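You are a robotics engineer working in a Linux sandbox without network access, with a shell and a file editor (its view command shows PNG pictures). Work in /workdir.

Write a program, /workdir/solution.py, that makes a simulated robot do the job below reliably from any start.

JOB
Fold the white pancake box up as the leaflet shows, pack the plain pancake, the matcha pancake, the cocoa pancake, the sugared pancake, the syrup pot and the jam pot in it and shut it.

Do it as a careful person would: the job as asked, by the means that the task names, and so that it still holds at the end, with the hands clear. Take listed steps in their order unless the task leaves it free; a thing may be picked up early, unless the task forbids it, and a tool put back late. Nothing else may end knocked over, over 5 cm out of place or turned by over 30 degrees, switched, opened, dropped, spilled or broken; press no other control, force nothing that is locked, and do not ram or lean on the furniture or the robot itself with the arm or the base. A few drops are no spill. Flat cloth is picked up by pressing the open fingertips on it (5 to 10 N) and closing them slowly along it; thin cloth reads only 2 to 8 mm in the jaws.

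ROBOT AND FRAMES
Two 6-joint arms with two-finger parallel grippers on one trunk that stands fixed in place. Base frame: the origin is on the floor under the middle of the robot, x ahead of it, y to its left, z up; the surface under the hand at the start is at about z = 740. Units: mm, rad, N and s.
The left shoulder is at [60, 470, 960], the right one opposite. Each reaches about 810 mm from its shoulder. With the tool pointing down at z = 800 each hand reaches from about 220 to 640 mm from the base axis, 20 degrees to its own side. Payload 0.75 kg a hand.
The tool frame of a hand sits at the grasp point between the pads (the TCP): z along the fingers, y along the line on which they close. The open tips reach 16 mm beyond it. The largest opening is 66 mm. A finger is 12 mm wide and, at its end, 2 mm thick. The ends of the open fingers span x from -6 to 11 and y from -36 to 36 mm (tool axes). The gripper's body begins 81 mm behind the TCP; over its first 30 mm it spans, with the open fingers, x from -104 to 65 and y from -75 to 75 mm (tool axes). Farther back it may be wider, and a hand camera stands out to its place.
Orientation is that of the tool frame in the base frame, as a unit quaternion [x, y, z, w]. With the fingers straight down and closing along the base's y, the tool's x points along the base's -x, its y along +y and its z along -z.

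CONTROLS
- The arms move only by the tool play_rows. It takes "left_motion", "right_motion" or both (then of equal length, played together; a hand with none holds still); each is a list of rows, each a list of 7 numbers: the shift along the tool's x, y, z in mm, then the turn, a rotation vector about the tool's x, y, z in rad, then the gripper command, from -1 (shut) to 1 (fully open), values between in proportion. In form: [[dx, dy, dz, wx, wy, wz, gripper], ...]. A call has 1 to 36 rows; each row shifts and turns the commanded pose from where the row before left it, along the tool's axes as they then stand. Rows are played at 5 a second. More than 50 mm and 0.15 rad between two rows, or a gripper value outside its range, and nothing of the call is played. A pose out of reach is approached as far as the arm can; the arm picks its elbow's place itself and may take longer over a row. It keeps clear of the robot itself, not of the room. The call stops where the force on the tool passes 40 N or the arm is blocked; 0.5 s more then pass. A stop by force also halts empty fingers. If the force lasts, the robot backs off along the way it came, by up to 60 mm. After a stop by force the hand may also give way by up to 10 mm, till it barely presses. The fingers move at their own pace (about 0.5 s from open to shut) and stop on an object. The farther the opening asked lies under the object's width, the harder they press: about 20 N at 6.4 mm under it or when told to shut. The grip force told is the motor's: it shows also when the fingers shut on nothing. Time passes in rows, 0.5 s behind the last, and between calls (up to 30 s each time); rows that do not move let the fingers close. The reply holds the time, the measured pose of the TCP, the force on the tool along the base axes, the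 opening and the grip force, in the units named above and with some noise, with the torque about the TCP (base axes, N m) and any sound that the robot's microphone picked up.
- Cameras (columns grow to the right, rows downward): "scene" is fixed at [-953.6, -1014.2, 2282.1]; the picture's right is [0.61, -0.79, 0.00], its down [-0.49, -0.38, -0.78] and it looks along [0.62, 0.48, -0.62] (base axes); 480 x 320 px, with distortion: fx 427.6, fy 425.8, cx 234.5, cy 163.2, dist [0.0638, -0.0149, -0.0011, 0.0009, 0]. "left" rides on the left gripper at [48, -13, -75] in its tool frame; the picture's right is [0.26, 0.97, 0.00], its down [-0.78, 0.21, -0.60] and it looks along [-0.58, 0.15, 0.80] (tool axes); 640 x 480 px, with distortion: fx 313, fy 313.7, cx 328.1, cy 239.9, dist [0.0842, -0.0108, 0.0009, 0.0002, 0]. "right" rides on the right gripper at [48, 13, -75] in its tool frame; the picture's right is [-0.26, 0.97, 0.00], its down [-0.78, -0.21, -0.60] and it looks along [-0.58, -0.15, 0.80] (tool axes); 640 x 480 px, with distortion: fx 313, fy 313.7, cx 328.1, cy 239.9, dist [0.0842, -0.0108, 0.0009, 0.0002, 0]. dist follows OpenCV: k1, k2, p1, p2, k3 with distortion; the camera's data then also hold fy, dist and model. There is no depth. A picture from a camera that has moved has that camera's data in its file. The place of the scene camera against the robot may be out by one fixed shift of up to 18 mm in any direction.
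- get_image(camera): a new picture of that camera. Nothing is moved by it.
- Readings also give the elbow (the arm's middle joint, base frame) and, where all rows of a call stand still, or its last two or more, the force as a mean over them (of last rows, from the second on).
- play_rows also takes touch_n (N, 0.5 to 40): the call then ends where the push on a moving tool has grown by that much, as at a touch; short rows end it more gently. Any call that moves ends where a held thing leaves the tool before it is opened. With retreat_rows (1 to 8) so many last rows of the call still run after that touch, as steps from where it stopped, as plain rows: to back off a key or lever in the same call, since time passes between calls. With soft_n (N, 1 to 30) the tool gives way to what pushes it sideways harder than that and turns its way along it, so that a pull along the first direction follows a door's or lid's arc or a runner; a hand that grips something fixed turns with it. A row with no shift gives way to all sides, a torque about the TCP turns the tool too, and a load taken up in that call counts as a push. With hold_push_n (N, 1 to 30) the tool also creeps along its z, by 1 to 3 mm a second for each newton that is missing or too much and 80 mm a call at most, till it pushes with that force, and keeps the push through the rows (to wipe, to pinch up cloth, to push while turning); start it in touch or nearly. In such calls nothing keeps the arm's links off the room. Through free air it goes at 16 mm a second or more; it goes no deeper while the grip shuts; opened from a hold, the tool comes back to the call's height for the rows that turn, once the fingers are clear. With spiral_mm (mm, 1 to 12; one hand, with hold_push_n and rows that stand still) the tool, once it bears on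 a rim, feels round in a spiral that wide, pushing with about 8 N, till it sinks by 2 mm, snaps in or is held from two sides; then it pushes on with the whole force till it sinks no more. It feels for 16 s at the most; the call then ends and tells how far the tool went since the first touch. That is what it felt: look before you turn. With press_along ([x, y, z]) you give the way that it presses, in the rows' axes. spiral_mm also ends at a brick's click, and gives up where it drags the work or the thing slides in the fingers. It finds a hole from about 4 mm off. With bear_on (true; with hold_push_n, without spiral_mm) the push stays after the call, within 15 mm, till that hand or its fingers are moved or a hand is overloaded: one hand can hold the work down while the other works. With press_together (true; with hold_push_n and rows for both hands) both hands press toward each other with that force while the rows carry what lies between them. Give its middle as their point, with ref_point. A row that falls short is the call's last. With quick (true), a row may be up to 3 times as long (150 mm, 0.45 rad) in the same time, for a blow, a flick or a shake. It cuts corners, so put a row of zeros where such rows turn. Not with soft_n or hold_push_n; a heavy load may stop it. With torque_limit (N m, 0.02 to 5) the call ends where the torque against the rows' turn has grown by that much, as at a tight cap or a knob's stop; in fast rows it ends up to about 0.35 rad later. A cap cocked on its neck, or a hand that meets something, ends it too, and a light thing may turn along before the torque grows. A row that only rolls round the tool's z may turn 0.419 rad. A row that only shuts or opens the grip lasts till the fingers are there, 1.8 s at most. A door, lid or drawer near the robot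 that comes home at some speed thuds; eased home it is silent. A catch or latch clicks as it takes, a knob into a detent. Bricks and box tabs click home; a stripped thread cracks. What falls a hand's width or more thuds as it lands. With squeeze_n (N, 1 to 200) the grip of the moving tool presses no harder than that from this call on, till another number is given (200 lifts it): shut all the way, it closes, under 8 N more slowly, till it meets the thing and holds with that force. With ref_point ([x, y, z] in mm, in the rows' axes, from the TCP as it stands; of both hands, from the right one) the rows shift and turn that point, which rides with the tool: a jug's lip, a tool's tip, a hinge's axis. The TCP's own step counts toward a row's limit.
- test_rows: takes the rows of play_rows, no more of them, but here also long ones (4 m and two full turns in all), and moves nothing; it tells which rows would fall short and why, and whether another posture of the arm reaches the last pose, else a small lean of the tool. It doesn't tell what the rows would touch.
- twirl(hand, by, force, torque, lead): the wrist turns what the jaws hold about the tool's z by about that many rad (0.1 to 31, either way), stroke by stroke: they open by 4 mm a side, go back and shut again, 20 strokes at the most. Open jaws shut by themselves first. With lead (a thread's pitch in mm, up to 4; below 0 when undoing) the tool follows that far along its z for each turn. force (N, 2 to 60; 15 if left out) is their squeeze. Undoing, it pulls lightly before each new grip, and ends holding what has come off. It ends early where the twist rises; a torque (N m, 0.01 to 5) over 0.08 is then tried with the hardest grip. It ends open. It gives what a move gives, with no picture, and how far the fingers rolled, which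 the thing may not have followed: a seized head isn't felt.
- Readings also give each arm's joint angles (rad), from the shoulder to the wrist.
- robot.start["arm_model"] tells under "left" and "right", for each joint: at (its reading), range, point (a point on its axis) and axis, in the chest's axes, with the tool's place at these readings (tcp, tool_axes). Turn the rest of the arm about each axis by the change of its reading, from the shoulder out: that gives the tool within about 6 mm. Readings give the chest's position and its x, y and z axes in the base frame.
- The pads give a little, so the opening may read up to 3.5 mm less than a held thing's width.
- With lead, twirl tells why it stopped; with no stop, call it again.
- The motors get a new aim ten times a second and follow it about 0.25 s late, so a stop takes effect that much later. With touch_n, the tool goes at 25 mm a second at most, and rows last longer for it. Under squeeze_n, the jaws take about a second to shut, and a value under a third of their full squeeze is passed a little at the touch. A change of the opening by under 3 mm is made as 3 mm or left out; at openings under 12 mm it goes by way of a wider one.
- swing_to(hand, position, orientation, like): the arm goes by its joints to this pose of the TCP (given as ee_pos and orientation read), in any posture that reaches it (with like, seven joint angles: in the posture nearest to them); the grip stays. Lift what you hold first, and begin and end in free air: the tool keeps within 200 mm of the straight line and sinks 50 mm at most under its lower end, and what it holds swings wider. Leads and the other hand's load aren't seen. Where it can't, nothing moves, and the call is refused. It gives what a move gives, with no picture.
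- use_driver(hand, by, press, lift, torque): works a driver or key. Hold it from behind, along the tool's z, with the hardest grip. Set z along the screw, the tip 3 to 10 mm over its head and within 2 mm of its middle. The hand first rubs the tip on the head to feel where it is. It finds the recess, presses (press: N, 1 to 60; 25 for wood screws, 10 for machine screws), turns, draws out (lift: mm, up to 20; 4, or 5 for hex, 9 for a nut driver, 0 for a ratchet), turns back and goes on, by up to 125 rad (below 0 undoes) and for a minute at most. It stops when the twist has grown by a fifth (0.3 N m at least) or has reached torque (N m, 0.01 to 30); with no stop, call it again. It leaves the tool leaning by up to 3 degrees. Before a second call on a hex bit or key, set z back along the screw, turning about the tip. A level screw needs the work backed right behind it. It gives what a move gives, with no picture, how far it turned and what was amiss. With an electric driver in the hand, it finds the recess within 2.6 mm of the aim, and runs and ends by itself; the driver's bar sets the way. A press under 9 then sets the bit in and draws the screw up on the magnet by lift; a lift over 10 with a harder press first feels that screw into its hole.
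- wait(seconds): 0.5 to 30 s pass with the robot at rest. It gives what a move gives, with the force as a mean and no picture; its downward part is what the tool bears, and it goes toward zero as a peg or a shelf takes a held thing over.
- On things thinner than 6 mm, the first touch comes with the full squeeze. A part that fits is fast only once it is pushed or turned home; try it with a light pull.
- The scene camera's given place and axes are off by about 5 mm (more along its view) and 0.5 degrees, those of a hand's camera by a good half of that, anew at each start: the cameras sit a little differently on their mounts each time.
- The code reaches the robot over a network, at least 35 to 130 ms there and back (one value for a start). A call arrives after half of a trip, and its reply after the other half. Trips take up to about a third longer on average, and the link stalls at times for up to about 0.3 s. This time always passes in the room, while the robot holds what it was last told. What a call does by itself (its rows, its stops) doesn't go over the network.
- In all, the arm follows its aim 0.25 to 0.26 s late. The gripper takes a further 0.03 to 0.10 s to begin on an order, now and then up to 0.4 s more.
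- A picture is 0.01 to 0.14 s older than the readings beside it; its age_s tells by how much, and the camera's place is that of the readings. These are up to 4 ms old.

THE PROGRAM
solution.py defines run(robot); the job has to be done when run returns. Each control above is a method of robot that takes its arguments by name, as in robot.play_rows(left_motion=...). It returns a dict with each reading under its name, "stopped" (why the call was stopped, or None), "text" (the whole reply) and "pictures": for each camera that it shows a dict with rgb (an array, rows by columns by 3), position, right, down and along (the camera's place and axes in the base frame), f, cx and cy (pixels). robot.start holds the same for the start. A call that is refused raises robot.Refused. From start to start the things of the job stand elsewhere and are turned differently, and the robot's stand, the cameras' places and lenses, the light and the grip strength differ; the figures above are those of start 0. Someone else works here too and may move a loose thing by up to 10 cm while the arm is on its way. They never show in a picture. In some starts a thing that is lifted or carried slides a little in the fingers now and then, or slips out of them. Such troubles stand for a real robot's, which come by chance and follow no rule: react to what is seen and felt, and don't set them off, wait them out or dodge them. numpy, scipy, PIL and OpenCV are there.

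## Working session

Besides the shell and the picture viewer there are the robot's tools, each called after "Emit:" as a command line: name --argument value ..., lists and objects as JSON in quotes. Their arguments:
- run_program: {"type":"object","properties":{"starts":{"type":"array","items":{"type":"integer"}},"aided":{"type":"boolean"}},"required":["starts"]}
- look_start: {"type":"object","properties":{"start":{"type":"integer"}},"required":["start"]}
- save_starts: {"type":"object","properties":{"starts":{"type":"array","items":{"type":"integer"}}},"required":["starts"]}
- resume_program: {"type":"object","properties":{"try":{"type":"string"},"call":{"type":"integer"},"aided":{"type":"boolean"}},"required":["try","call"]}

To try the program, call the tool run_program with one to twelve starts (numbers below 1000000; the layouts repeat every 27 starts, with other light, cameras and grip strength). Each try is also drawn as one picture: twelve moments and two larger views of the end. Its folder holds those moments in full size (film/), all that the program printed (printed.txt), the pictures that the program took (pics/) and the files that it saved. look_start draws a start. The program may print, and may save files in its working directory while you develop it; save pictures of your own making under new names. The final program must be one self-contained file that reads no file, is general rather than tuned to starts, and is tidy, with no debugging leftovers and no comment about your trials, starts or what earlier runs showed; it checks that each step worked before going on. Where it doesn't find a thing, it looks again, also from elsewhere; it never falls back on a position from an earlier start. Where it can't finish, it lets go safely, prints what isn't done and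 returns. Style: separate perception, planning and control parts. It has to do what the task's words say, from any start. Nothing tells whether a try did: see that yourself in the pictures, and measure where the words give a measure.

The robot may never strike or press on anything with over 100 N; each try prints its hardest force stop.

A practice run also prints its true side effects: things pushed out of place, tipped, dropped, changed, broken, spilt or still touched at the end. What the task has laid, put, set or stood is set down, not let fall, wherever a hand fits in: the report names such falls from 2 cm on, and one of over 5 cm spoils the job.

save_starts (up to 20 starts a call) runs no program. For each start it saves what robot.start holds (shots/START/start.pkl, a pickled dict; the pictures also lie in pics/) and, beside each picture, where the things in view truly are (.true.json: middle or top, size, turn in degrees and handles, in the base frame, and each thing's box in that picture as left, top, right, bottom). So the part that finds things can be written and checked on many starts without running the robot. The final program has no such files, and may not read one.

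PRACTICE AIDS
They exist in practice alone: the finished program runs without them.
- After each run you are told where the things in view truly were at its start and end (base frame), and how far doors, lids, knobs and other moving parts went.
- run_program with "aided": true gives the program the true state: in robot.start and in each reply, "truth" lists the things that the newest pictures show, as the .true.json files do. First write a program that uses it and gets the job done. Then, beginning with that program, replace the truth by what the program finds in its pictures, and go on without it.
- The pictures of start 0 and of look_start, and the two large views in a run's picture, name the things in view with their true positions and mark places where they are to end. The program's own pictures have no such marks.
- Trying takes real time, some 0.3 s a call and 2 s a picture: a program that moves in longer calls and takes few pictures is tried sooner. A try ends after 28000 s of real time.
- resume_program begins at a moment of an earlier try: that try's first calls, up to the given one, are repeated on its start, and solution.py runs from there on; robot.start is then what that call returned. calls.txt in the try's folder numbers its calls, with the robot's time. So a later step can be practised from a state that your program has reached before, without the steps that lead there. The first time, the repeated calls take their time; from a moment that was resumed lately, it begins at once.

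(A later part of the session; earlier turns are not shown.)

```bash
cd /workdir; ls; wc -l src/*.py; cat dev/stub; cat dev/x.py
```

```text
ckpt
dev
old
pics
runs
shots
solution.py
src
start0
  195 src/00_geometry.py
  324 src/20_see.py
   66 src/25_items.py
  191 src/30_control.py
  394 src/40_plan.py
  459 src/50_job.py
 1629 total
#!/bin/sh
# stub [until] [cheat]
printf "import sys; sys.path.insert(0,'/workdir/dev')\nimport x\ndef run(robot): x.stages(robot,cheat=${2:-False},until='$1')\n" > /workdir/solution.py
"""dev harness: loads src, logs, checkpoints"""
import glob,sys,pickle,os,traceback,time
for _f in sorted(glob.glob('/workdir/src/*.py')): exec(compile(open(_f).read(),_f,'exec'))
np.set_printoptions(precision=1,suppress=True,linewidth=200)
CHEAT=[False]; VERB=[open(os.devnull,'w')]
def I(a): return '('+' '.join('%.0f'%(round(x)+0) for x in a)+')'
def myname(n):
    return n.replace('white pancake box ','').replace('right','near').replace('left','far').replace('lid wing','wing').replace('lid flap','flap').replace('wall top','top').replace(' wall','')
def ab(n): return ''.join(w[0] for w in n.split()) if ' ' in n else n
def say(*a): print(*a); print(*a,file=VERB[0])
class Spy:
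    """wraps the robot: keeps the truth and logs remarks"""
    def __init__(s,robot):
        s.r=robot; s.start=robot.start; s.Refused=robot.Refused; s.box=Box((0,0,0)); s.things={}; s.tilt=0; s.time=robot.start.get('time_s',0); s.see(robot.start); s.fresh=set()
    def see(s,x):
        s.fresh=set()
        for t in x.get('truth') or []:
            old=s.things.get(t['name'])
            if old and 'now' not in t and 'inside' not in t['name'] and np.linalg.norm(vec(*t['centre'][:2])-old['centre'][:2])>15: print('   jump',t['name'],I(old['centre']),I(t['centre']),t.get('tilt'),file=VERB[0])
            s.things[t['name']]=t
            if t['name']=='white pancake box': s.box.place=vec(*t['centre'][:2],(t['yaw']+360)%360-180); s.tilt=t.get('tilt',0)
            elif 'now' in t: s.box.folds[myname(t['name'])]=t['now']; s.fresh.add(myname(t['name']))
        if 'lid' in s.fresh and 'back' not in s.fresh:
            t=s.things['white pancake box lid']; d=carry(inverse(s.box.pose),t['centre'])-carry(inverse(s.box.pose),t['pivot'])
            s.box.folds['back']=np.degrees(np.arctan2(d[2],-d[1]))%360-s.box.folds['lid']; s.box.folds['back']=(s.box.folds['back']+90)%360-90; s.fresh.add('back')
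    def __getattr__(s,k):
        def f(**kw):
            x=getattr(s.r,k)(**kw); s.see(x); s.time=x.get('time_s',s.time)
            extra=[l for l in x['text'].split('\n') if not l.startswith(('left_','right_','chest','time_s','truth','stops so far')) and 'joints allow' not in l]
            if k!='get_image' and (extra or x['stopped']): say('   ! %.0f'%s.time,' / '.join(extra).replace(', approached as far as the arm can','')[:150])
            return x
        return f
    def state(s): return I(s.box.place)+(f" tilt {s.tilt}" if s.tilt else '')+' '+' '.join(f"{ab(n)} {v:.0f}" for n,v in s.box.folds.items() if abs(v)>0.9 and n in s.fresh)
def caller():
    return '<'.join(f'{f.name}:{f.lineno}' if i==0 else f.name for i,f in enumerate([f for f in traceback.extract_stack()[::-1] if '50_job' in f.filename and f.name not in('go','reach')][:1]))
def wrap(cls):
    def deco(new):
        old=getattr(cls,new.__name__); setattr(cls,new.__name__,lambda self,*a,**k:new(old,self,*a,**k))
    return deco
@wrap(Arm)
def commands(old,self,path):
    q=np.degrees([self.joints_for(w.pose) for w in path])
    if q[:,4].min()<9 or abs(q[:,3]).max()>150 or q[:,1].max()>80 or abs(q[:,5]).max()>168 or q[:,4].max()>123 or q[:,2].min()<12: say('   ~',caller(),self.hand,'j2 %.0f j3 %.0f j4 %.0f j5 %.0f..%.0f j6 %.0f'%(q[:,1].max(),q[:,2].min(),abs(q[:,3]).max(),q[:,4].min(),q[:,4].max(),abs(q[:,5]).max()))
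    return old(self,path)
@wrap(Rig)
def move(old,rig,**k):
    try: return old(rig,**k)
    finally:
        for h in HANDS:
            if h in k:
                a=rig.arms[h]; B=inverse(rig.robot.box.pose); g=carry(B,a.goal.pose[:3,3])
                print('%.0f'%rig.robot.time,caller(),h[0],I(g),'e'+I(carry(B,a.tip[:3,3])-g),'F'+I(B[:3,:3]@a.force),'w%.0f'%a.width,rig.robot.state(),file=VERB[0])
LAST={}
@wrap(Job)
def retreat(old,self):
    e=sys.exc_info()[1]
    if e: say('SETBACK %.0f'%self.rig.robot.time,str(e)[:60],[f.name+':%d'%f.lineno for f in traceback.extract_tb(e.__traceback__) if '50_job' in f.filename and f.name not in('attempt','go')],self.rig.robot.state())
    old(self)
@wrap(Job)
def crease(old,self,name,bend,*a):
    log=[]
    def b(n,angle): bend(n,angle); log.append('%.0f>%.0f'%(angle,self.box.folds[n]))
    try: old(self,name,b,*a)
    finally: say(' c',ab(name),*log)
@wrap(Job)
def drag(old,self,place): say(' drag',I(self.box.place),'>',I(place)); old(self,place)
@wrap(View)
def __init__(old,self,hand,pic,eye,opening): old(self,hand,pic,eye,opening); self.raw=(hand,dict(pic),eye,opening)
def keep(spy,tag,view,**k):
    hand,pic,eye,opening=view.raw; pic={**pic,'rgb':cv2.imencode('.png',pic['rgb'])[1]}
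    with open('views.pkl','ab') as f: pickle.dump(dict(tag=tag,raw=(hand,pic,eye,opening),time=spy.time,place=spy.box.place,folds=dict(spy.box.folds),fresh=set(spy.fresh),things=dict(spy.things),**k),f)
def watch(spy):
    G=globals(); rb,fi=read_box,find_items
    def read_box_(view,error,box,loose,*a):
        got,share=rb(view,error,box,loose,*a); keep(spy,'box '+caller(),view,error=error,prior=(box.place,box.folds),loose=loose); T=spy.box
        odd=[n for n in loose if spy.things and abs(got.folds[n]-T.folds[n])>(12 if n in('top','inner','flap') else 5)]
        if odd or share<0.5 or (spy.things and (abs(got.place-T.place-LAST['gauge'])>(4,4,2)).any()): print(' odd %.0f'%spy.time,view.hand[0],'d'+I(got.place-T.place-LAST['gauge']) if spy.things else '','s%.2f'%share,*[f"{ab(n)} {got.folds[n]:.0f}/{T.folds[n]:.0f}"+'?'*(n not in spy.fresh) for n in odd])
        (lambda *a:print(*a,file=VERB[0]))(' look %.0f'%spy.time,view.hand[0],I(got.place),'d'+I(got.place-T.place) if spy.things else '','s%.1f'%share,' '.join(f"{ab(n)} {got.folds[n]:.0f}"+(f"/{T.folds[n]:.0f}"+'?'*(n not in spy.fresh))*bool(spy.things) for n in loose))
        if CHEAT[0]:
            got=got.folded({n:T.folds[n] for n in loose if n in spy.fresh and abs(T.folds[n]-got.folds[n])>4}); share=1
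            if (abs(got.place-T.place-LAST['gauge'])>(4,4,2)).any(): got.place=T.place+LAST['gauge']
        return got,share
    def find_items_(view,error,*a):
        items=fi(view,error,*a); keep(spy,'items',view,error=error); T={k:vec(*v['centre'][:2]) for k,v in spy.things.items() if k.endswith(('pancake','pot'))}
        def name(it):
            if not T: return it.kind[:3]+I(it.place)
            k=min(T,key=lambda k:np.linalg.norm(T[k]-it.place)); return k[:3]+'!!'*(not k.endswith(it.kind))+I(it.place-T[k])
        print(' items %.0f'%spy.time,*map(name,items),file=VERB[0]); return items
    cp=choose_place
    def choose_place_(arms,room,work):
        p=cp(arms,room,work); (lambda *a:print(*a,file=VERB[0]))(' place',I(p),'spare %.0f'%spare(arms,room,work,p),'edge',room.edge); return p
    G['read_box'],G['find_items'],G['choose_place']=read_box_,find_items_,choose_place_
    @wrap(Calibration)
    def learn(old,self,views,box,reaches):
        for v in views: keep(spy,'calib',v)
        b=old(self,views,box,reaches); say(' calib',I(box.place),b and I(b.place),'true',I(spy.box.place),'shares',I(10*self.shares))
        if b: LAST['gauge']=b.place-spy.box.place
        return b
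def key(r): return '/workdir/ckpt/%.1f_%s.pkl'%(r['time_s'],'_'.join('%.0f'%x for x in [*r['left_ee_pos'],*r['right_ee_pos']]))
def ckpt(job,spy,name):
    rig=job.rig; rig.dwell(0.5)
    pickle.dump(({k:v for k,v in vars(job).items() if k!='rig'},{k:v for k,v in vars(rig).items() if k not in('robot','reply')},spy.box,spy.things,dict(LAST),name),open(key(rig.reply),'wb')); say('CKPT',name,'%.1f'%rig.reply['time_s'])
def restore(spy):
    if spy.time<0.1: return Job(spy),None
    num=lambda f:np.array(os.path.basename(f)[:-4].split('_'),float)*[10,1,1,1,1,1,1]
    f=min(sorted(glob.glob('/workdir/ckpt/*.pkl'),key=os.path.getmtime)[::-1],key=lambda f:np.linalg.norm(num(f)-num(key(spy.start))))
    j,r,spy.box,spy.things,last,name=pickle.load(open(f,'rb')); LAST.update(last)
    job=Job.__new__(Job); job.rig=Rig.__new__(Rig); vars(job).update({'items':[],'way_back':[],**j}); vars(job.rig).update(r,robot=spy,reply=spy.start); return job,name
def stages(robot,until=None,cheat=False):
    sys.stdout=open('log.txt','w',buffering=1); VERB[0]=open('verb.txt','w',buffering=1); spy=Spy(robot); watch(spy); job,at=restore(spy); CHEAT[0]=cheat
    body=[s for _,s in STEPS]; names=[f.__name__ for f in body]
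    try:
        for f in body[names.index(at)+1 if at else 0:]:
            job.attempt(f)
            if f.__name__=='pack' and spy.things: say(' packed',*[k[:3]+I(carry(inverse(spy.box.pose),t['centre']))+f" tilt {t['tilt']}"*bool(t['tilt']) for k,t in spy.things.items() if k.endswith(('pancake','pot'))])
            ckpt(job,spy,f.__name__)
            if f.__name__==until: break
        else: say('ALL DONE')
    except Setback as e: say('GIVEUP',e)
    except Exception: say(traceback.format_exc()[-900:])
    for c in ('left','right','scene'): spy.get_image(camera=c)
def load_views(run):
    V=[]
    with open(glob.glob(f'/workdir/runs/{run}*/views.pkl')[0],'rb') as f:
        while True:
            try: d=pickle.load(f)
            except EOFError: return V
            V.append(d)
def view_of(d):
    hand,pic,eye,opening=d['raw']; return View(hand,{**pic,'rgb':cv2.imdecode(pic['rgb'],1)},eye,opening)
def play(robot,fn,cheat=False):
    sys.stdout=open('log.txt','w',buffering=1); VERB[0]=open('verb.txt','w',buffering=1); spy=Spy(robot); watch(spy); job,at=restore(spy); CHEAT[0]=cheat
    def note(tag,*names):
        B=inverse(spy.box.pose)
        say(tag,*[h[0]+I(carry(B,a.tip[:3,3]))+'F'+I(B[:3,:3]@a.force)+'w%.1f'%a.width for h,a in job.rig.arms.items()],I(spy.box.place),'tilt %s'%spy.tilt if spy.tilt else '',*['%s %.1f'%(ab(n),spy.box.folds[n]) for n in names])
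    try: fn(job,note)
    except Setback as e: say('GIVEUP',e)
    except Exception: say(traceback.format_exc()[-900:])
    for c in ('left','right','scene'): spy.get_image(camera=c)
```

```bash
cd /workdir; cat src/50_job.py
```

```text
# ======================================================================================
# The job
# ======================================================================================

# The creases that are in doubt at each stage, with the angles they may have.
SIDE_FOLDS = {**dict.fromkeys(SIDES, (-4, 115)), **dict.fromkeys(BACK_EARS + FRONT_EARS, (-45, 10))}
BACK_EAR_FOLDS = {**dict.fromkeys(SIDES, (50, 115)), **dict.fromkeys(BACK_EARS, (-45, 125))}
FRONT_EAR_FOLDS = {**dict.fromkeys(SIDES, (50, 115)), **dict.fromkeys(FRONT_EARS, (-45, 125))}
FRONT_FOLDS = {"front": (-4, 100), "top": (-4, 100), "inner": (-10, 110), **FRONT_EAR_FOLDS}
LID_FOLDS = {"back": (-4, 96), "lid": (-10, 100), "flap": (-50, 100), **dict.fromkeys(WINGS, (-20, 115))}


class Job:
    def __init__(self, robot):
        self.rig = Rig(robot)
        self.calibration = Calibration()
        self.box = self.room = None
        self.items = []
        self.way_back = []

    # ---- Moves and looks that all steps use ----

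    def go(self, hand, ways, step=25, **options):
        self.rig.move(step=step, **{hand: ways}, **options)

    def rise(self, hand, height=CLEAR):
        """Take the load off and go straight up."""
        pose = self.rig.arms[hand].goal.pose
        return [Way(pose), Way(lifted(pose, height))]

    def reach(self, hand, ways, height=CLEAR):
        """Go up, over and down through the way points."""
        self.go(hand, self.rise(hand, height) + [Way(lifted(ways[0].pose, height), ways[0].grip)] + ways)

    def stand(self, hand, station, box=ORIGIN):
        there = way(box, station[:3], pointing(*station[3:]), OPEN)
        height = OVERHEAD if hand == "right" and self.box and self.box.folds["back"] > 10 else CLEAR
        self.go(hand, self.rise(hand, height) + [there], 40)

    def tour(self, hand, stations):
        views = []
        for station in stations:
            self.stand(hand, station)
            views.append(self.rig.view(hand))
        return views

    def locate(self, hand, loose, station):
        """Find the box from a station, or else from above and beside it. Gives the view that showed it."""
        for shift in ((0, 0, 0), (-40, 0, 50), (30, 0, 30)):
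            self.stand(hand, (*np.add(station[:3], shift), *station[3:]), self.box)
            view = self.rig.view(hand)
            for method in (read_box, seek_box):
                box, share = method(view, self.rig.arms[hand].error, self.box, loose)
                if share > 0.42:
                    self.box = box
                    return view
        raise Setback("the box is not to be made out")

    def look(self, hand, loose, station):
        """Read the creases of a box that ought to lie where it did."""
        before = self.box.place
        self.locate(hand, loose, station)
        if (abs(self.box.place - before) > (14, 14, 6)).any():
            raise Setback("the box has moved")

    def hold(self, hand, press):
        """Set the shut fingertips down and bear on what they meet."""
        self.reach(hand, moved([Way(press.pose, 0)], 12 * UP))
        self.go(hand, [Way(press.pose), press], 4)

    def brace(self, hand, force):
        """The holding hand's goal, pushing sideways with `force`."""
        goal = self.rig.arms[hand].goal
        return goal._replace(force=raised(force, goal.force[2]))

    def pry(self, hand, holder, plan):
        reach, land, touch, swing = plan
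        self.reach(hand, reach)
        self.go(hand, [land], 3)
        felt = UP * np.clip((self.rig.arms[hand].tip - touch[0].pose)[2, 3], -3, 2)
        touch, swing = moved(touch, felt), moved(swing, felt)
        self.go(hand, touch, 3)
        self.rig.move(step=12, **{hand: swing, holder: [self.brace(holder, -0.7 * swing[0].force)]})
        off = lifted(reach[-1].pose, swing[-1].pose[2, 3] - TABLE)
        self.rig.move(**{hand: [Way(swing[-1].pose), Way(off)], holder: [self.brace(holder, np.zeros(3))]})

    def crease(self, name, bend, angle, most, least):
        """Bend a panel to `angle`, then farther up to `most`, till it is seen to rest at about `least` or more."""
        for allowance in (0, 0, 2, 4):
            if self.box.folds[name] >= least - allowance:
                return
            bend(name, angle)
            if self.box.folds[name] > least - 25:
                angle = min(angle + (least + 2 - self.box.folds[name]) / 0.65, most)
        if self.box.folds[name] < least - 6:
            raise Setback(f"the {name} does not stay folded")

    def retreat(self):
        """Put back what is carried, let go and draw both hands clear."""
        if self.way_back and self.rig.arms["left"].width > 25:
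            self.reach("left", self.way_back, 80)
        self.way_back = []
        for hand in ("right", "left"):
            arm = self.rig.arms[hand]
            slack = Way(arm.tip, min(OPEN, arm.width + 14))
            self.go(hand, 3 * [slack] + [Way(arm.tip @ frame(origin=(0, 0, -45)))], 12, squeeze=200)
            self.stand(hand, PARK[hand])

    def attempt(self, step):
        """Do a step; after a setback, clear the hands and take it up again from what is seen."""
        for _ in range(3):
            try:
                return step(self)
            except Setback:
                self.retreat()
        return step(self)

    # ---- The blank ----

    def survey(self, stations):
        """Find the flat blank and learn the arms' errors from it."""
        for _ in range(2):
            views = []
            for hand in stations:
                views += self.tour(hand, stations[hand])
                self.stand(hand, PARK[hand])
            rough = find_blank(map_table(views, self.calibration.errors))
            self.box = self.calibration.learn(views, rough, (60, 45, 30, 20, 12, 8, 5, 3, 3))
            if self.box:
                self.rig.correct(self.calibration.errors)
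                return views
            stations = {hand: SURVEY[hand] + CLOSE_UPS[hand] for hand in SURVEY}
        raise Setback("the flat box is not to be found")

    def drag(self, place):
        there, paths = Box(place, self.box.folds), {}
        for hand, arm in self.rig.arms.items():
            start, end = plan_drag(arm, self.box, there)
            self.hold(hand, Way(start, 0, -12 * UP))
            felt = UP * np.clip((arm.tip - start)[2, 3], -6, 6)
            force = 5 * unit(end[:3, 3] - start[:3, 3] + 1e-6) - 12 * UP
            paths[hand] = moved([Way(blend(start, end, t), 0, force) for t in np.linspace(0, 1, 20)], felt)
        self.rig.move(**paths)
        for _ in range(2):
            self.rig.move(**{hand: moved([arm.goal], raised((paths[hand][-1].pose - arm.tip)[:3, 3], 0))
                             for hand, arm in self.rig.arms.items()})
        self.rig.move(**{hand: [Way(path[-1].pose), Way(lifted(path[-1].pose, CLEAR))] for hand, path in paths.items()})
        self.box = there
        self.locate("right", {}, FROM_BEHIND)

    def bring(self, work):
        """Drag the box to where the hands can do a stage of the work."""
        place = choose_place(self.rig.arms, self.room, work)
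        best = min(14, spare(self.rig.arms, self.room, work, place))
        for attempt in range(5):
            enough = min(best / 2, best - 4) - 1.5 * attempt
            if abs(self.box.place[2]) < 8 and spare(self.rig.arms, self.room, work, self.box.place) > enough:
                return
            self.drag(place)
        raise Setback("the box does not come within reach")

    def prepare(self, hand, loose, work, spot):
        """Get the box ready for a hand's work, with the other hand holding it down at `spot`."""
        holder, station = ("right", FROM_THE_FRONT) if hand == "left" else ("left", FROM_BEHIND)
        self.locate(hand, loose, station)
        self.bring(work)
        self.stand(hand, station, self.box)
        self.hold(holder, plan_hold(self.box, spot, HOLDING[holder]))
        self.look(hand, {}, station)

    def lay_out(self):
        for hand in HANDS:
            self.rig.anchor(hand)
        self.stand("left", PARK["left"])
        views = self.survey({**SURVEY, "left": SURVEY["left"] + TRAY_VIEWS[1:3]})
        self.room = find_room(map_table(views, self.calibration.errors), self.box)
        self.bring(side_work())
        self.stand("left", PARK["left"])
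        self.survey(CLOSE_UPS)

    # ---- Sides and ears ----

    def bend_side(self, name, angle):
        plan, ways = plan_side(self.box, name, angle)
        if self.box.folds[name] < 10:
            self.pry("right", "left", plan)
        else:
            self.reach("right", plan[0])
        self.go("right", plan[0][-1:] + ways, 10)
        self.rig.dwell(20)
        self.go("right", [Way(w.pose) for w in ways[:2:-1]], 15)
        self.look("right", SIDE_FOLDS, FROM_BEHIND)

    def fold_sides(self):
        self.prepare("right", SIDE_FOLDS, side_work(), (0, 35))
        for name in SIDES:
            self.crease(name, self.bend_side, 151, 157, 86)

    def bend_ear(self, name, angle):
        hand, *sight = (("left", FRONT_EAR_FOLDS, FROM_THE_FRONT) if name in FRONT_EARS else
                        ("right", BACK_EAR_FOLDS, FROM_BEHIND))
        ways = plan_ear(self.box, name, angle)
        self.reach(hand, ways[:1])
        self.go(hand, ways, 12)
        self.rig.dwell(12)
        self.go(hand, ways[:4:-1], 15)
        self.look(hand, *sight)

    def fold_back_ears(self):
        self.prepare("right", BACK_EAR_FOLDS, back_ear_work(), (0, 55))
        for name in BACK_EARS:
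            self.crease(name, self.bend_ear, 152, 168, 82)

    def fold_front_ears(self):
        self.prepare("left", FRONT_EAR_FOLDS, front_work(), (15, -45))
        for name in FRONT_EARS:
            self.crease(name, self.bend_ear, 152, 168, 82)

    # ---- The front wall ----

    def right_sides(self):
        """Folding the ears tips the sides outward; the front wall needs them upright."""
        for name in SIDES:
            ways = plan_righting(self.box, name)
            self.reach("left", ways[:1], 130)
            self.go("left", ways + 3 * ways[-1:] + ways[:1], 8)

    def raise_front(self, _, angle):
        plan, ways, away = plan_front(self.box, angle)
        self.pry("left", "right", plan)
        self.go("left", plan[0][-1:] + ways, 10)
        self.go("left", [Way(w.pose) for w in ways[:2:-1]] + [away], 15)
        self.look("left", FRONT_FOLDS, BEFORE_THE_FRONT)

    def roll_front(self):
        ways = plan_roll(self.box)
        low = plan_pinch(self.box, 36)
        self.reach("left", ways[:1], 130)
        self.go("left", ways[:-10], 15)
        self.go("left", ways[-10:-5], 10)
        self.go("left", ways[-5:], 10)
        self.go("left", 2 * [low._replace(force=-5 * UP)] + [low], 6)
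        self.box = self.box.folded({**dict.fromkeys((*SIDES, *FRONT_EARS, "front"), 88), "top": 65, "inner": 80})
        self.look("right", {}, FROM_BEHIND)

    def seat_tabs(self):
        """One hand pinches the tabs over their slots, the other one presses on the ridge of the double wall."""
        def press(load):
            return plan_hold(self.box, (40, 78), ON_THE_RIDGE, load, 56)

        def pinch(*grips, **options):
            self.go("left", [plan_pinch(self.box, grip) for grip in grips], **options)

        self.hold("right", press(8))
        pinch(30, 24, 18, 12, 6)
        for load in (26, 28, 30, 32, 32):
            pinch(0, 0, 0, 0, 0)
            if self.rig.arms["left"].width > 10.5:
                for force in (12, -20, 0):
                    self.go("left", [plan_pinch(self.box, 0)._replace(force=force * UP)])
            pinch(0, 0, squeeze=6)
            self.go("right", [press(load)])
            pinch(13, 13, 13, squeeze=200)
            if self.rig.arms["right"].tip[2, 3] < TABLE + 48:
                self.look("right", {}, FROM_BEHIND)
                self.hold("right", press(5))
            if self.rig.clicks >= 2:
                break
            self.go("right", [press(5)])
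        else:
            raise Setback("the tabs do not click")
        pinch(36, 36)
        self.go("right", [press(28)])
        self.rig.dwell(15)
        self.box = self.box.folded(dict.fromkeys((*SIDES, *FRONT_EARS, "top", "inner"), 89.5))
        self.look("right", {"front": (40, 100)}, FROM_BEHIND)

    def fold_front(self):
        self.prepare("left", FRONT_FOLDS, front_wall_work(), (15, -45))
        if self.box.folds["front"] < 80 or self.rig.clicks < 2:
            self.crease("front", self.raise_front, 92, 92, 25)
            self.right_sides()
            self.roll_front()
            self.seat_tabs()
        if self.box.folds["front"] < 80:
            raise Setback("the tabs do not hold")
        self.box = self.box.folded(dict.fromkeys((*SIDES, *FRONT_EARS, "front", "top", "inner"), 89.5))

    # ---- Back wall and lid ----

    def grip_front(self):
        """Unless it has done so, the left hand takes the front wall and sets the box where the lid is worked on."""
        arm = self.rig.arms["left"]
        if arm.goal.grip == 0 and arm.width > 4:
            return
        self.locate("right", LID_FOLDS, OVER_THE_LID)
        self.reach("left", [plan_grip(self.box, 40)])
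        self.go("left", 2 * [plan_grip(self.box, 0)])
        if not 4 < arm.width < 14:
            raise Setback("the front wall is not in the jaws")
        self.box = Box(choose_place(self.rig.arms, self.room, lid_work()), self.box.folds)
        self.go("left", [plan_grip(self.box, 0)], 15)
        self.go("left", [arm.goal._replace(force=-8 * UP)])
        self.look("right", {}, OVER_THE_LID)

    def raise_back(self, _, angle):
        """Tip the box over its front edge, get a finger under the flap and lift."""
        level, tipped, (behind, under), ways = plan_back(self.box, angle)
        self.reach("right", [behind])
        self.go("left", [level, tipped], 4)
        self.go("right", [under])
        self.go("left", [level, level._replace(force=-8 * UP)], 4)
        self.go("right", ways, 20)
        self.rig.dwell(25)
        self.go("right", ways[:2:-1])
        self.look("right", LID_FOLDS, OVER_THE_LID)

    def fold_back(self):
        self.grip_front()
        self.crease("back", self.raise_back, 88, 88, 30)

    def turn(self, name, angle):
        plan, seconds = (plan_flap, 0.5) if name == "flap" else (plan_wing, 15)
        out, poses = plan(self.box, name, angle)
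        self.reach("right", [Way(out[0], 64), Way(poses[0])], OVERHEAD)
        self.go("right", 2 * [Way(poses[0], 0)])
        self.go("right", [Way(pose) for pose in poses], 14)
        self.rig.dwell(seconds)
        self.go("right", [Way(pose) for pose in poses[:5:-1]] + 2 * [Way(poses[6], 40)] + [Way(out[6])], 14)
        self.look("right", LID_FOLDS, OVER_THE_LID)

    def fold_lid(self):
        """The flap is folded only so far that it will still spring against the inner wall and keep the lid shut."""
        self.grip_front()
        for name in WINGS:
            self.crease(name, self.turn, 152, 162, 78)
        self.crease("flap", self.turn, 108, 125, 42)
        self.stand("right", PARK["right"])
        self.go("left", 2 * [Way(self.rig.arms["left"].goal.pose, 40)])

    # ---- Packing ----

    def sight(self, view):
        """The things that a view shows; they take the place of those that were known there."""
        seen = find_items(view, self.rig.arms["left"].error)
        self.items = seen + [item for item in self.items if not near(seen, item.place, 35)]
        return seen

    def search(self, kind):
        """Look for the things that are not packed, from more places till one of that kind is among them."""
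        self.items = [item for item in self.items if is_packed(self.box, item)]
        for stations in (TRAY_VIEWS, WIDER_VIEWS):
            error = self.rig.arms["left"].error
            found = distinct([item for view in self.tour("left", stations) for item in find_items(view, error)])
            self.items += [item for item in found if not near(self.items, item.place, 35)]
            self.sight(self.locate("left", LID_FOLDS, OVER_THE_BOX))
            if waiting(self.box, self.items, kind):
                return

    def pick(self, item, end, grasp):
        """Close in on a thing, looking twice, and take it. Where it was, or None if it is no longer there."""
        arm, opening = self.rig.arms["left"], min(OPEN, WIDTHS[item.kind] + 16)
        self.reach("left", [Way(lifted(plan_carry(self.box, item.place, end, grasp)[0], 70), opening)])
        for within, height in ((20, 27), (5, 0)):
            self.rig.settle("left")
            self.items = [other for other in self.items if other is not item]
            seen = near(self.sight(self.rig.view("left")), item.place, within)
            if not seen or seen[0].kind != item.kind:
                return None
            item = seen[0]
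            pose = plan_carry(self.box, item.place, end, grasp)[0]
            self.go("left", [Way(lifted(pose, arm.goal.pose[2, 3] - TABLE - 10)), Way(lifted(pose, height))], 8)
        self.items = [other for other in self.items if other is not item]
        self.rig.settle("left", 2)
        self.go("left", 4 * [Way(pose, 0)], squeeze=3)
        if abs(arm.width - WIDTHS[item.kind] + 3) > 7:
            self.go("left", 2 * [Way(pose, opening)])
            return None
        self.way_back = [Way(pose)]
        return item.place

    def put(self, kind, spot):
        """Take the handiest thing of that kind to a spot in the box."""
        arm, end = self.rig.arms["left"], carry(self.box.pose, (*spot, 0))[:2]
        item, grasp = choose_item(arm, self.box, self.items, kind, end)
        start = self.pick(item, end, grasp)
        if start is None:
            self.search(kind)
            return
        poses = plan_carry(self.box, start, end, grasp)
        self.go("left", [Way(T) for T in poses[1:-1]], 15, carrying=True)
        self.rig.settle("left")
        if arm.width < 25:
            raise Setback(f"a {kind} has slipped out")
        self.go("left", [Way(poses[-1])], 6)
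        self.way_back = []
        self.go("left", 2 * [Way(poses[-1], WIDTHS[kind] + 8)] + [Way(poses[-2])], 10)
        self.items.append(Item(kind, end, 0))

    def pack(self):
        for _ in range(2 * len(SPOTS)):
            self.sight(self.locate("left", LID_FOLDS, OVER_THE_BOX))
            free = [(kind, spot) for kind, spot in SPOTS if not any(fills(self.box, item, kind, spot) for item in self.items)]
            if not free:
                self.go("left", self.rise("left"), squeeze=200)
                return
            if waiting(self.box, self.items, free[0][0]):
                self.put(*free[0])
            else:
                self.search(free[0][0])
        raise Setback("not everything is in the box")

    # ---- Shutting ----

    def shut(self):
        self.locate("left", LID_FOLDS, OVER_THE_BOX)
        box = self.box
        over, (approach, bend, lower, press) = plan_lid_over(box), plan_tuck(box)
        push = box.pose[:3, :3] @ (0, -5, 0)
        self.hold("left", plan_hold(box, (-30, 78), pointing(-90, 50, 180), 15, 56))
        self.reach("right", moved(over[:1], 12 * push) + over[:9], OVERHEAD)
        self.go("right", over[9:], 8)
        self.go("left", approach)
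        self.go("left", bend[:5], 6)
        self.rig.move(step=6, left=[w._replace(force=push) for w in bend[5:]],
                      right=[over[-1]._replace(force=-push * k) for k in (0.3, 0.6, 1)])
        self.go("left", [w._replace(force=push) for w in lower], 6)
        self.rig.move(step=6, left=press + [press[-1]._replace(force=-12 * UP)], right=over[-1:])
        self.rig.dwell(20)
        self.go("left", self.rise("left", 120), 10)
        self.go("right", moved(over[-1:], 12 * push + 20 * UP), 10)
        self.stand("right", PARK["right"])
        self.box = box.folded(dict.fromkeys(LID_FOLDS, 90))
        self.locate("left", {"back": LID_FOLDS["back"], "lid": LID_FOLDS["lid"]}, OVER_THE_BOX)
        if self.box.folds["back"] + self.box.folds["lid"] < 174:
            raise Setback("the lid does not stay shut")


STEPS = [("laying the flat box ready", Job.lay_out), ("the sides", Job.fold_sides),
         ("the back ears", Job.fold_back_ears), ("the front ears", Job.fold_front_ears),
         ("the front wall", Job.fold_front), ("the back wall", Job.fold_back), ("wings and flap", Job.fold_lid),
         ("packing", Job.pack), ("shutting the lid", Job.shut)]


def run(robot):
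    job, todo = Job(robot), list(STEPS)
    try:
        while todo:
            job.attempt(todo[0][1])
            todo.pop(0)
        print("The box is folded, packed and shut.")
    except (Setback, robot.Refused) as trouble:
        print(f"Given up: {trouble}. Not done: {', '.join(name for name, _ in todo)}.")
    try:
        job.retreat()
    except (Setback, robot.Refused) as trouble:
        print(f"The hands could not be drawn clear: {trouble}.")
```

```bash
cd /workdir; cat src/00_geometry.py src/30_control.py
```

```text
"""Fold the pancake box, pack four pancakes and two pots in it and shut it.

Parts: geometry and models, perception, control, planning, the job.
Lengths are in mm and forces in N; angles are in degrees, except the arms' joints (rad).
"""
import re
from collections import namedtuple

import cv2
import numpy as np
from scipy.linalg import block_diag
from scipy.spatial.transform import Rotation

# ======================================================================================
# Geometry and models
# ======================================================================================

TABLE = 740.0
HANDS = ("left", "right")


class Setback(Exception):
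    """A move ended early, or a step did not come out as planned."""


def vec(*values):
    return np.array(values, float)


def unit(v):
    return v / np.linalg.norm(v, axis=-1, keepdims=True)


def sind(a):
    return np.sin(np.radians(a))


def cosd(a):
    return np.cos(np.radians(a))


def rot(rotvec):
    return cv2.Rodrigues(np.asarray(rotvec, float))[0]


def rotvec_of(matrix):
    return Rotation.from_matrix(matrix).as_rotvec()


def frame(rotation=np.eye(3), origin=(0, 0, 0)):
    T = np.eye(4)
    T[:3, :3], T[:3, 3] = rotation, origin
    return T


def inverse(T):
    return frame(T[:3, :3].T, -T[:3, :3].T @ T[:3, 3])


def carry(T, points):
    return np.asarray(points, float) @ T[:3, :3].T + T[:3, 3]


def blend(A, B, t):
    turn = rot(t * rotvec_of(A[:3, :3].T @ B[:3, :3]))
    return frame(A[:3, :3] @ turn, A[:3, 3] + t * (B[:3, 3] - A[:3, 3]))


def apart(A, B):
    """Distance (mm) and angle (rad) between two frames."""
    return np.linalg.norm(B[:3, 3] - A[:3, 3]), np.linalg.norm(rotvec_of(A[:3, :3].T @ B[:3, :3]))


def on_table(x, y, yaw):
    return frame(rot([0, 0, np.radians(yaw)]), (x, y, TABLE))


def pointing(heading, tilt, camera):
    """Tool axes: fingers tilted from straight down toward `heading`, camera on the side `camera`."""
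    down = rot([0, 0, np.radians(camera)]) @ np.diag([1.0, -1.0, -1.0])
    return rot(np.radians(tilt) * vec(sind(heading), -cosd(heading), 0)) @ down


SHOULDER = {"left": vec(60, 470, 960), "right": vec(60, -470, 960)}
UPPER_ARM, FOREARM, WRIST_TO_TCP = 305.9, 300.0, 200.0
TIP = frame(origin=(3.4, 0, 16))  # midway between the fingertips, in the tool frame


def forward(hand, q):
    """The tool frame and its Jacobian at the joint angles q."""
    links = [np.eye(3)]
    for angle, axis in zip(q, (2, 1, 1, 2, 1, 2)):
        links.append(links[-1] @ rot(angle * np.eye(3)[axis]))
    elbow = SHOULDER[hand] + UPPER_ARM * links[2][:, 2]
    wrist = elbow + FOREARM * links[3][:, 2]
    tcp = wrist + WRIST_TO_TCP * links[6][:, 2]
    axes = np.array([link[:, k] for link, k in zip(links[1:], (2, 1, 1, 2, 1, 2))])
    pivots = np.array([SHOULDER[hand], SHOULDER[hand], elbow, wrist, wrist, wrist])
    return frame(links[6], tcp), np.c_[np.cross(axes, tcp - pivots), axes].T


def backward(hand, T, straightest=1.0):
    """Joint angles that give the tool frame T, or stretch toward it till the elbow's cosine is `straightest`."""
    wrist = T[:3, 3] - WRIST_TO_TCP * T[:3, 2] - SHOULDER[hand]
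    cosine = (wrist @ wrist - UPPER_ARM**2 - FOREARM**2) / (2 * UPPER_ARM * FOREARM)
    elbow = np.arccos(np.clip(cosine, -1, straightest))
    waist = np.arctan2(wrist[1], wrist[0])
    shoulder = np.arctan2(np.hypot(*wrist[:2]), wrist[2]) - np.arctan2(
        FOREARM * np.sin(elbow), UPPER_ARM + FOREARM * np.cos(elbow))
    M = (rot([0, 0, waist]) @ rot([0, shoulder + elbow, 0])).T @ T[:3, :3]
    return vec(waist, shoulder, elbow, np.arctan2(M[1, 2], M[0, 2]),
               np.arccos(np.clip(M[2, 2], -1, 1)), np.arctan2(M[2, 1], -M[2, 0]))


def mount(hand, error):
    """How the arm's foot truly sits, against where it is said to."""
    turn = rot(error[15:18])
    return frame(turn, SHOULDER[hand] - turn @ SHOULDER[hand] + error[12:15])


def true_tool(hand, q, error):
    """`error` holds six joint offsets, then shift and turn of the camera and of the arm's foot."""
    return mount(hand, error) @ forward(hand, q + error[:6])[0]


# The blank in its own frame: u across, v from the lid to the front wall, z up from the table.
CARD = 3.0
Panel = namedtuple("Panel", "parent hinge outward outline")


def mirrored(half):
    return half + [(-u, v) for u, v in reversed(half)]


def make_panels():
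    panels = {
        "base": Panel(None, (0, 0), (0, 1), mirrored([(101.5, 81.5), (101.5, -81.5)])),
        "front": Panel("base", (0, 81.5), (0, 1), mirrored([(103.2, 135.7), (103.2, 87), (101.5, 81.5)])),
        "top": Panel("front", (0, 134.6), (0, 1), mirrored([(99.1, 141.4), (99.1, 134.6)])),
        "inner": Panel("top", (0, 141.4), (0, 1), mirrored([(96, 192.6), (99.1, 141.4)])),
        "back": Panel("base", (0, -81.5), (0, -1), mirrored([(101.6, -81.5), (101.6, -135.5)])),
        "lid": Panel("back", (0, -134.6), (0, -1), mirrored([(98, -134.6), (98, -288.6)])),
        "flap": Panel("lid", (0, -287.6), (0, -1), mirrored([(92.8, -287.6), (81, -332.9)])),
    }
    paired = {
        "side": Panel("base", (101.5, 0), (1, 0), [(101.5, 79.1), (154.6, 79.1), (154.6, -79.1), (101.5, -79.1)]),
        "front ear": Panel("side", (129, 78.3), (0, 1),
                           [(104.8, 78.3), (104.8, 138.4), (143, 138.4), (153, 118.5), (153, 78.3)]),
        "back ear": Panel("side", (129, -78.3), (0, -1),
                          [(153, -78.3), (153, -118.5), (143, -138.4), (104.8, -138.4), (104.8, -78.3)]),
        "wing": Panel("lid", (97, -227), (1, 0),
                      [(97, -141), (106.2, -142.8), (115.2, -148.6), (124.3, -158.6), (133.4, -172.8),
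                       (142.3, -190.2), (142.3, -263.8), (97, -281.4)]),
    }
    for which, s in (("near ", -1), ("far ", 1)):
        for name, (parent, hinge, outward, outline) in paired.items():
            panels[which + name] = Panel(which + parent if parent == "side" else parent,
                                         (s * hinge[0], hinge[1]), (s * outward[0], outward[1]),
                                         [(s * u, v) for u, v in outline])
    return panels


PANELS = make_panels()
SIDES = ("near side", "far side")
BACK_EARS = ("far back ear", "near back ear")
FRONT_EARS = ("far front ear", "near front ear")
WINGS = ("near wing", "far wing")
SLOTS = [[(s * 37.8, 72.8), (s * 74.5, 72.8), (s * 74.5, 77.4), (s * 37.8, 77.4)] for s in (-1, 1)]
TABS = [[(s * 38.6, 192.6), (s * 40.3, 195.7), (s * 71.9, 195.7), (s * 73.6, 192.6)] for s in (-1, 1)]


class Box:
    """Where the box lies (x, y, yaw) and how far each of its creases is folded."""

    def __init__(self, place, folds=None):
        self.place = np.array(place, float)
        self.folds = dict(folds or dict.fromkeys(PANELS, 0.0))

    @property
    def pose(self):
        return on_table(*self.place)

    def folded(self, changes):
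        return Box(self.place, {**self.folds, **changes})

    def panel(self, name):
        """The frame that takes points of the flat blank to their place on this panel (box frame)."""
        parent, hinge, outward, _ = PANELS[name]
        if parent is None:
            return np.eye(4)
        pivot = vec(*hinge, CARD / 2)
        turn = rot(np.radians(self.folds[name]) * vec(outward[1], -outward[0], 0))
        return self.panel(parent) @ frame(turn, pivot - turn @ pivot)


# ======================================================================================
# Control
# ======================================================================================

# A way point: fingertip frame, opening, and the force that the fingertips are to exert.
Way = namedtuple("Way", "pose grip force", defaults=(None, np.zeros(3)))

JOINT_STIFFNESS = vec(90, 260, 250, 60, 160, 30)  # N m / rad
OPEN = 66.0
KNUCKLES = [(0, 75, -81), (0, -75, -81), (65, 0, -81), (-104, 0, -95)]  # the gripper's widest points
TRUNK_FRONT, TRUNK_TOP = 182.0, TABLE + 95


class Arm:
    """One soft arm: what it was told, where it is, and how far its command has to lead."""

    def __init__(self, hand, reply):
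        self.hand = hand
        self.error = np.zeros(18)
        self.read(reply)
        self.command = self.reading
        self.heading = np.zeros(6)
        self.trim = np.zeros(3)
        self.goal = Way(self.tip, min(self.width, OPEN))

    def read(self, reply):
        turn = Rotation.from_quat(reply[self.hand + "_orientation"]).as_matrix()
        self.reading = frame(turn, reply[self.hand + "_ee_pos"])
        self.joints = backward(self.hand, self.reading)
        self.width = reply[self.hand + "_gripper_width"]
        self.force = vec(*reply[self.hand + "_contact_force"])

    @property
    def tip(self):
        return true_tool(self.hand, self.joints, self.error) @ TIP

    def joints_for(self, tip):
        tool = inverse(mount(self.hand, self.error)) @ tip @ inverse(TIP)
        return backward(self.hand, tool, cosd(10)) - self.error[:6]

    def lead(self, q, force):
        """The command that gets the joints to q against sag and friction, exerting `force`."""
        lever = 306 * np.sin(q[1]) + 200 * np.sin(q[1] + q[2])
        T, jacobian = forward(self.hand, q)
        friction = vec(3, 8 + 0.035 * lever, 8, 3.5, 3.5, 0)
        sag = vec(0, -3 - 0.054 * lever, -5, 0.048 * jacobian[2, 3], 0.027 * jacobian[2, 4] - 1, 0)
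        push = jacobian[:3].T @ force / JOINT_STIFFNESS
        twist = jacobian @ (self.heading * friction + sag + push) / 1000
        return frame(rot(twist[3:]) @ T[:3, :3], T[:3, 3] + twist[:3] + self.trim)

    def ease(self, way):
        """What the arm has to spare there: degrees to its stops and to a straight wrist, mm to the trunk."""
        command = self.lead(self.joints_for(way.pose), way.force)
        q = np.degrees(backward(self.hand, command))
        x, _, z = np.maximum(carry(command, KNUCKLES) - (0, 0, TRUNK_TOP), 0).T
        return min(3 * (82 - q[1]), 1.5 * (q[2] - 14), 170 - abs(q[3]), 2 * (q[4] - 7), 2 * (126 - q[4]), 173 - abs(q[5]),
                   *(x - TRUNK_FRONT + z / 2 + z**2 / 60))

    def commands(self, path):
        """(command, opening) for each point of a dense path, and two more to come to rest."""
        out, before = [], self.joints_for(self.goal.pose)
        for way in path:
            q = self.joints_for(way.pose)
            self.heading = np.clip(self.heading + (q - before) / 0.001, -1, 1)
            out.append((self.lead(q, way.force), way.grip))
            before = q
        self.goal, self.heading = path[-1], np.zeros(6)
        return out + [out[-1], (self.lead(before, self.goal.force), self.goal.grip)]

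    def densify(self, ways, step):
        path, last = [], self.goal
        for way in ways:
            way = way._replace(grip=last.grip) if way.grip is None else way
            shift, turn = apart(last.pose, way.pose)
            rolls = [self.joints_for(end.pose)[5] for end in (last, way)]
            if turn > 0.5:
                turn = max(turn, abs(rolls[1] - rolls[0]))
            count = int(max(shift / step, turn / min(0.13, step / 110), np.linalg.norm(way.force - last.force) / 7)) + 1
            for t in np.arange(1, count + 1) / count:
                pose = blend(last.pose, way.pose, t)
                if turn > 0.5:  # the wrist has to roll the way round that its stops allow
                    fingers = unit(last.pose[:3, 2] + t * (way.pose[:3, 2] - last.pose[:3, 2]))
                    pose[:3, :3] = Rotation.align_vectors([fingers], [pose[:3, 2]])[0].as_matrix() @ pose[:3, :3]
                    pose = pose @ frame(rot([0, 0, rolls[0] + t * (rolls[1] - rolls[0]) - self.joints_for(pose)[5]]))
                path.append(Way(pose, way.grip, last.force + t * (way.force - last.force)))
            last = way
        return path

    def row_to(self, command, grip):
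        step = inverse(self.command) @ command
        self.command = command
        return [*map(float, step[:3, 3]), *map(float, rotvec_of(step[:3, :3])),
                float(np.clip(2 * grip / OPEN - 1, -1, 1))]


class Rig:
    """Both arms and the link to the robot."""

    def __init__(self, robot):
        self.robot = robot
        self.reply = robot.start
        self.arms = {hand: Arm(hand, robot.start) for hand in HANDS}
        self.eyes = {hand: inverse(arm.reading) @ camera_frame(robot.start["pictures"][hand])
                     for hand, arm in self.arms.items()}
        self.clicks = 0

    def view(self, hand):
        picture = self.robot.get_image(camera=hand)["pictures"][hand]
        return View(hand, picture, self.eyes[hand], self.arms[hand].width)

    def correct(self, errors):
        for hand, arm in self.arms.items():
            arm.error = errors[hand]
            arm.goal = arm.goal._replace(pose=arm.tip)

    def dwell(self, seconds):
        self.take(self.robot.wait(seconds=seconds))

    def take(self, reply):
        self.reply = reply
        self.clicks += reply["text"].count("click")
        for arm in self.arms.values():
            arm.read(reply)

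    def move(self, step=20, squeeze=None, carrying=False, **ways):
        """Take the named hands through their way points, `step` mm a row."""
        paths = {hand: self.arms[hand].densify(points, step) for hand, points in ways.items()}
        plans = {hand: self.arms[hand].commands(path) for hand, path in paths.items()}
        ticks, last = [], {hand: self.arms[hand].command for hand in plans}
        for i in range(max(map(len, plans.values()))):
            aims = {hand: plan[min(i, len(plan) - 1)] for hand, plan in plans.items()}
            parts = 1 + max(int(max(np.divide(apart(last[hand], aims[hand][0]), (48, 0.145)))) for hand in aims)
            ticks += [{hand: (blend(last[hand], aim, (k + 1) / parts), grip) for hand, (aim, grip) in aims.items()}
                      for k in range(parts)]
            last = {hand: aim for hand, (aim, _) in aims.items()}
        self.play(ticks, {} if squeeze is None else {"squeeze_n": squeeze}, carrying)
        for arm in map(self.arms.get, plans):
            if arm.goal.pose[2, 3] > TABLE + 90 and not arm.goal.force.any():
                arm.trim += 0.2 * np.clip((arm.goal.pose - arm.tip)[:3, 3], -3, 3)

    def play(self, ticks, options, carrying):
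        """Play commands, 36 a call. Card that gives way between the jaws ends a call, but not the move."""
        while ticks:
            hands = list(ticks[0])
            motions = {hand + "_motion": [self.arms[hand].row_to(*tick[hand]) for tick in ticks[:36]] for hand in hands}
            self.take(self.robot.play_rows(**motions, **options))
            stop, short = self.reply["stopped"], "out of reach" in self.reply["text"]
            if not stop and not short:
                ticks = ticks[36:]
                continue
            harmless = not short and not carrying and "left the tool" in stop
            row = re.search(r"row (\d+)", stop or "")
            done = min(len(ticks), int(row.group(1)) if row else 36)
            for hand in hands:
                if harmless:
                    self.swing(hand, ticks[done - 1][hand][0])
                else:
                    self.anchor(hand)
            for hand in set(HANDS) - set(hands) if stop else ():  # a stop resets both arms' commands
                self.swing(hand, self.arms[hand].command)
            if not harmless:
                raise Setback(stop or "a pose is out of reach")
            ticks = ticks[done:]

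    def swing(self, hand, command):
        for _ in range(3):
            self.take(self.robot.swing_to(hand=hand, position=command[:3, 3].tolist(),
                                          orientation=Rotation.from_matrix(command[:3, :3]).as_quat().tolist(),
                                          like=self.reply[hand + "_joint angles"]))
            if not self.reply["stopped"]:
                self.arms[hand].command = command
                return
        raise Setback(f"the {hand} arm is held up")

    def anchor(self, hand):
        """Give the arm an absolute command where it is, so that the rows start from a known one."""
        arm = self.arms[hand]
        self.swing(hand, arm.lead(arm.joints, np.zeros(3)))
        arm.goal = Way(arm.tip, arm.goal.grip)

    def settle(self, hand, within=1.2, tries=2):
        """Work off what is left between a free hand and its goal."""
        arm = self.arms[hand]
        for _ in range(tries):
            if apart(arm.tip, arm.goal.pose)[0] < within:
                break
            missing = arm.joints_for(arm.goal.pose) - arm.joints
            arm.heading = np.clip(missing / 0.0015, -1, 1)
            self.move(**{hand: [arm.goal]})
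```

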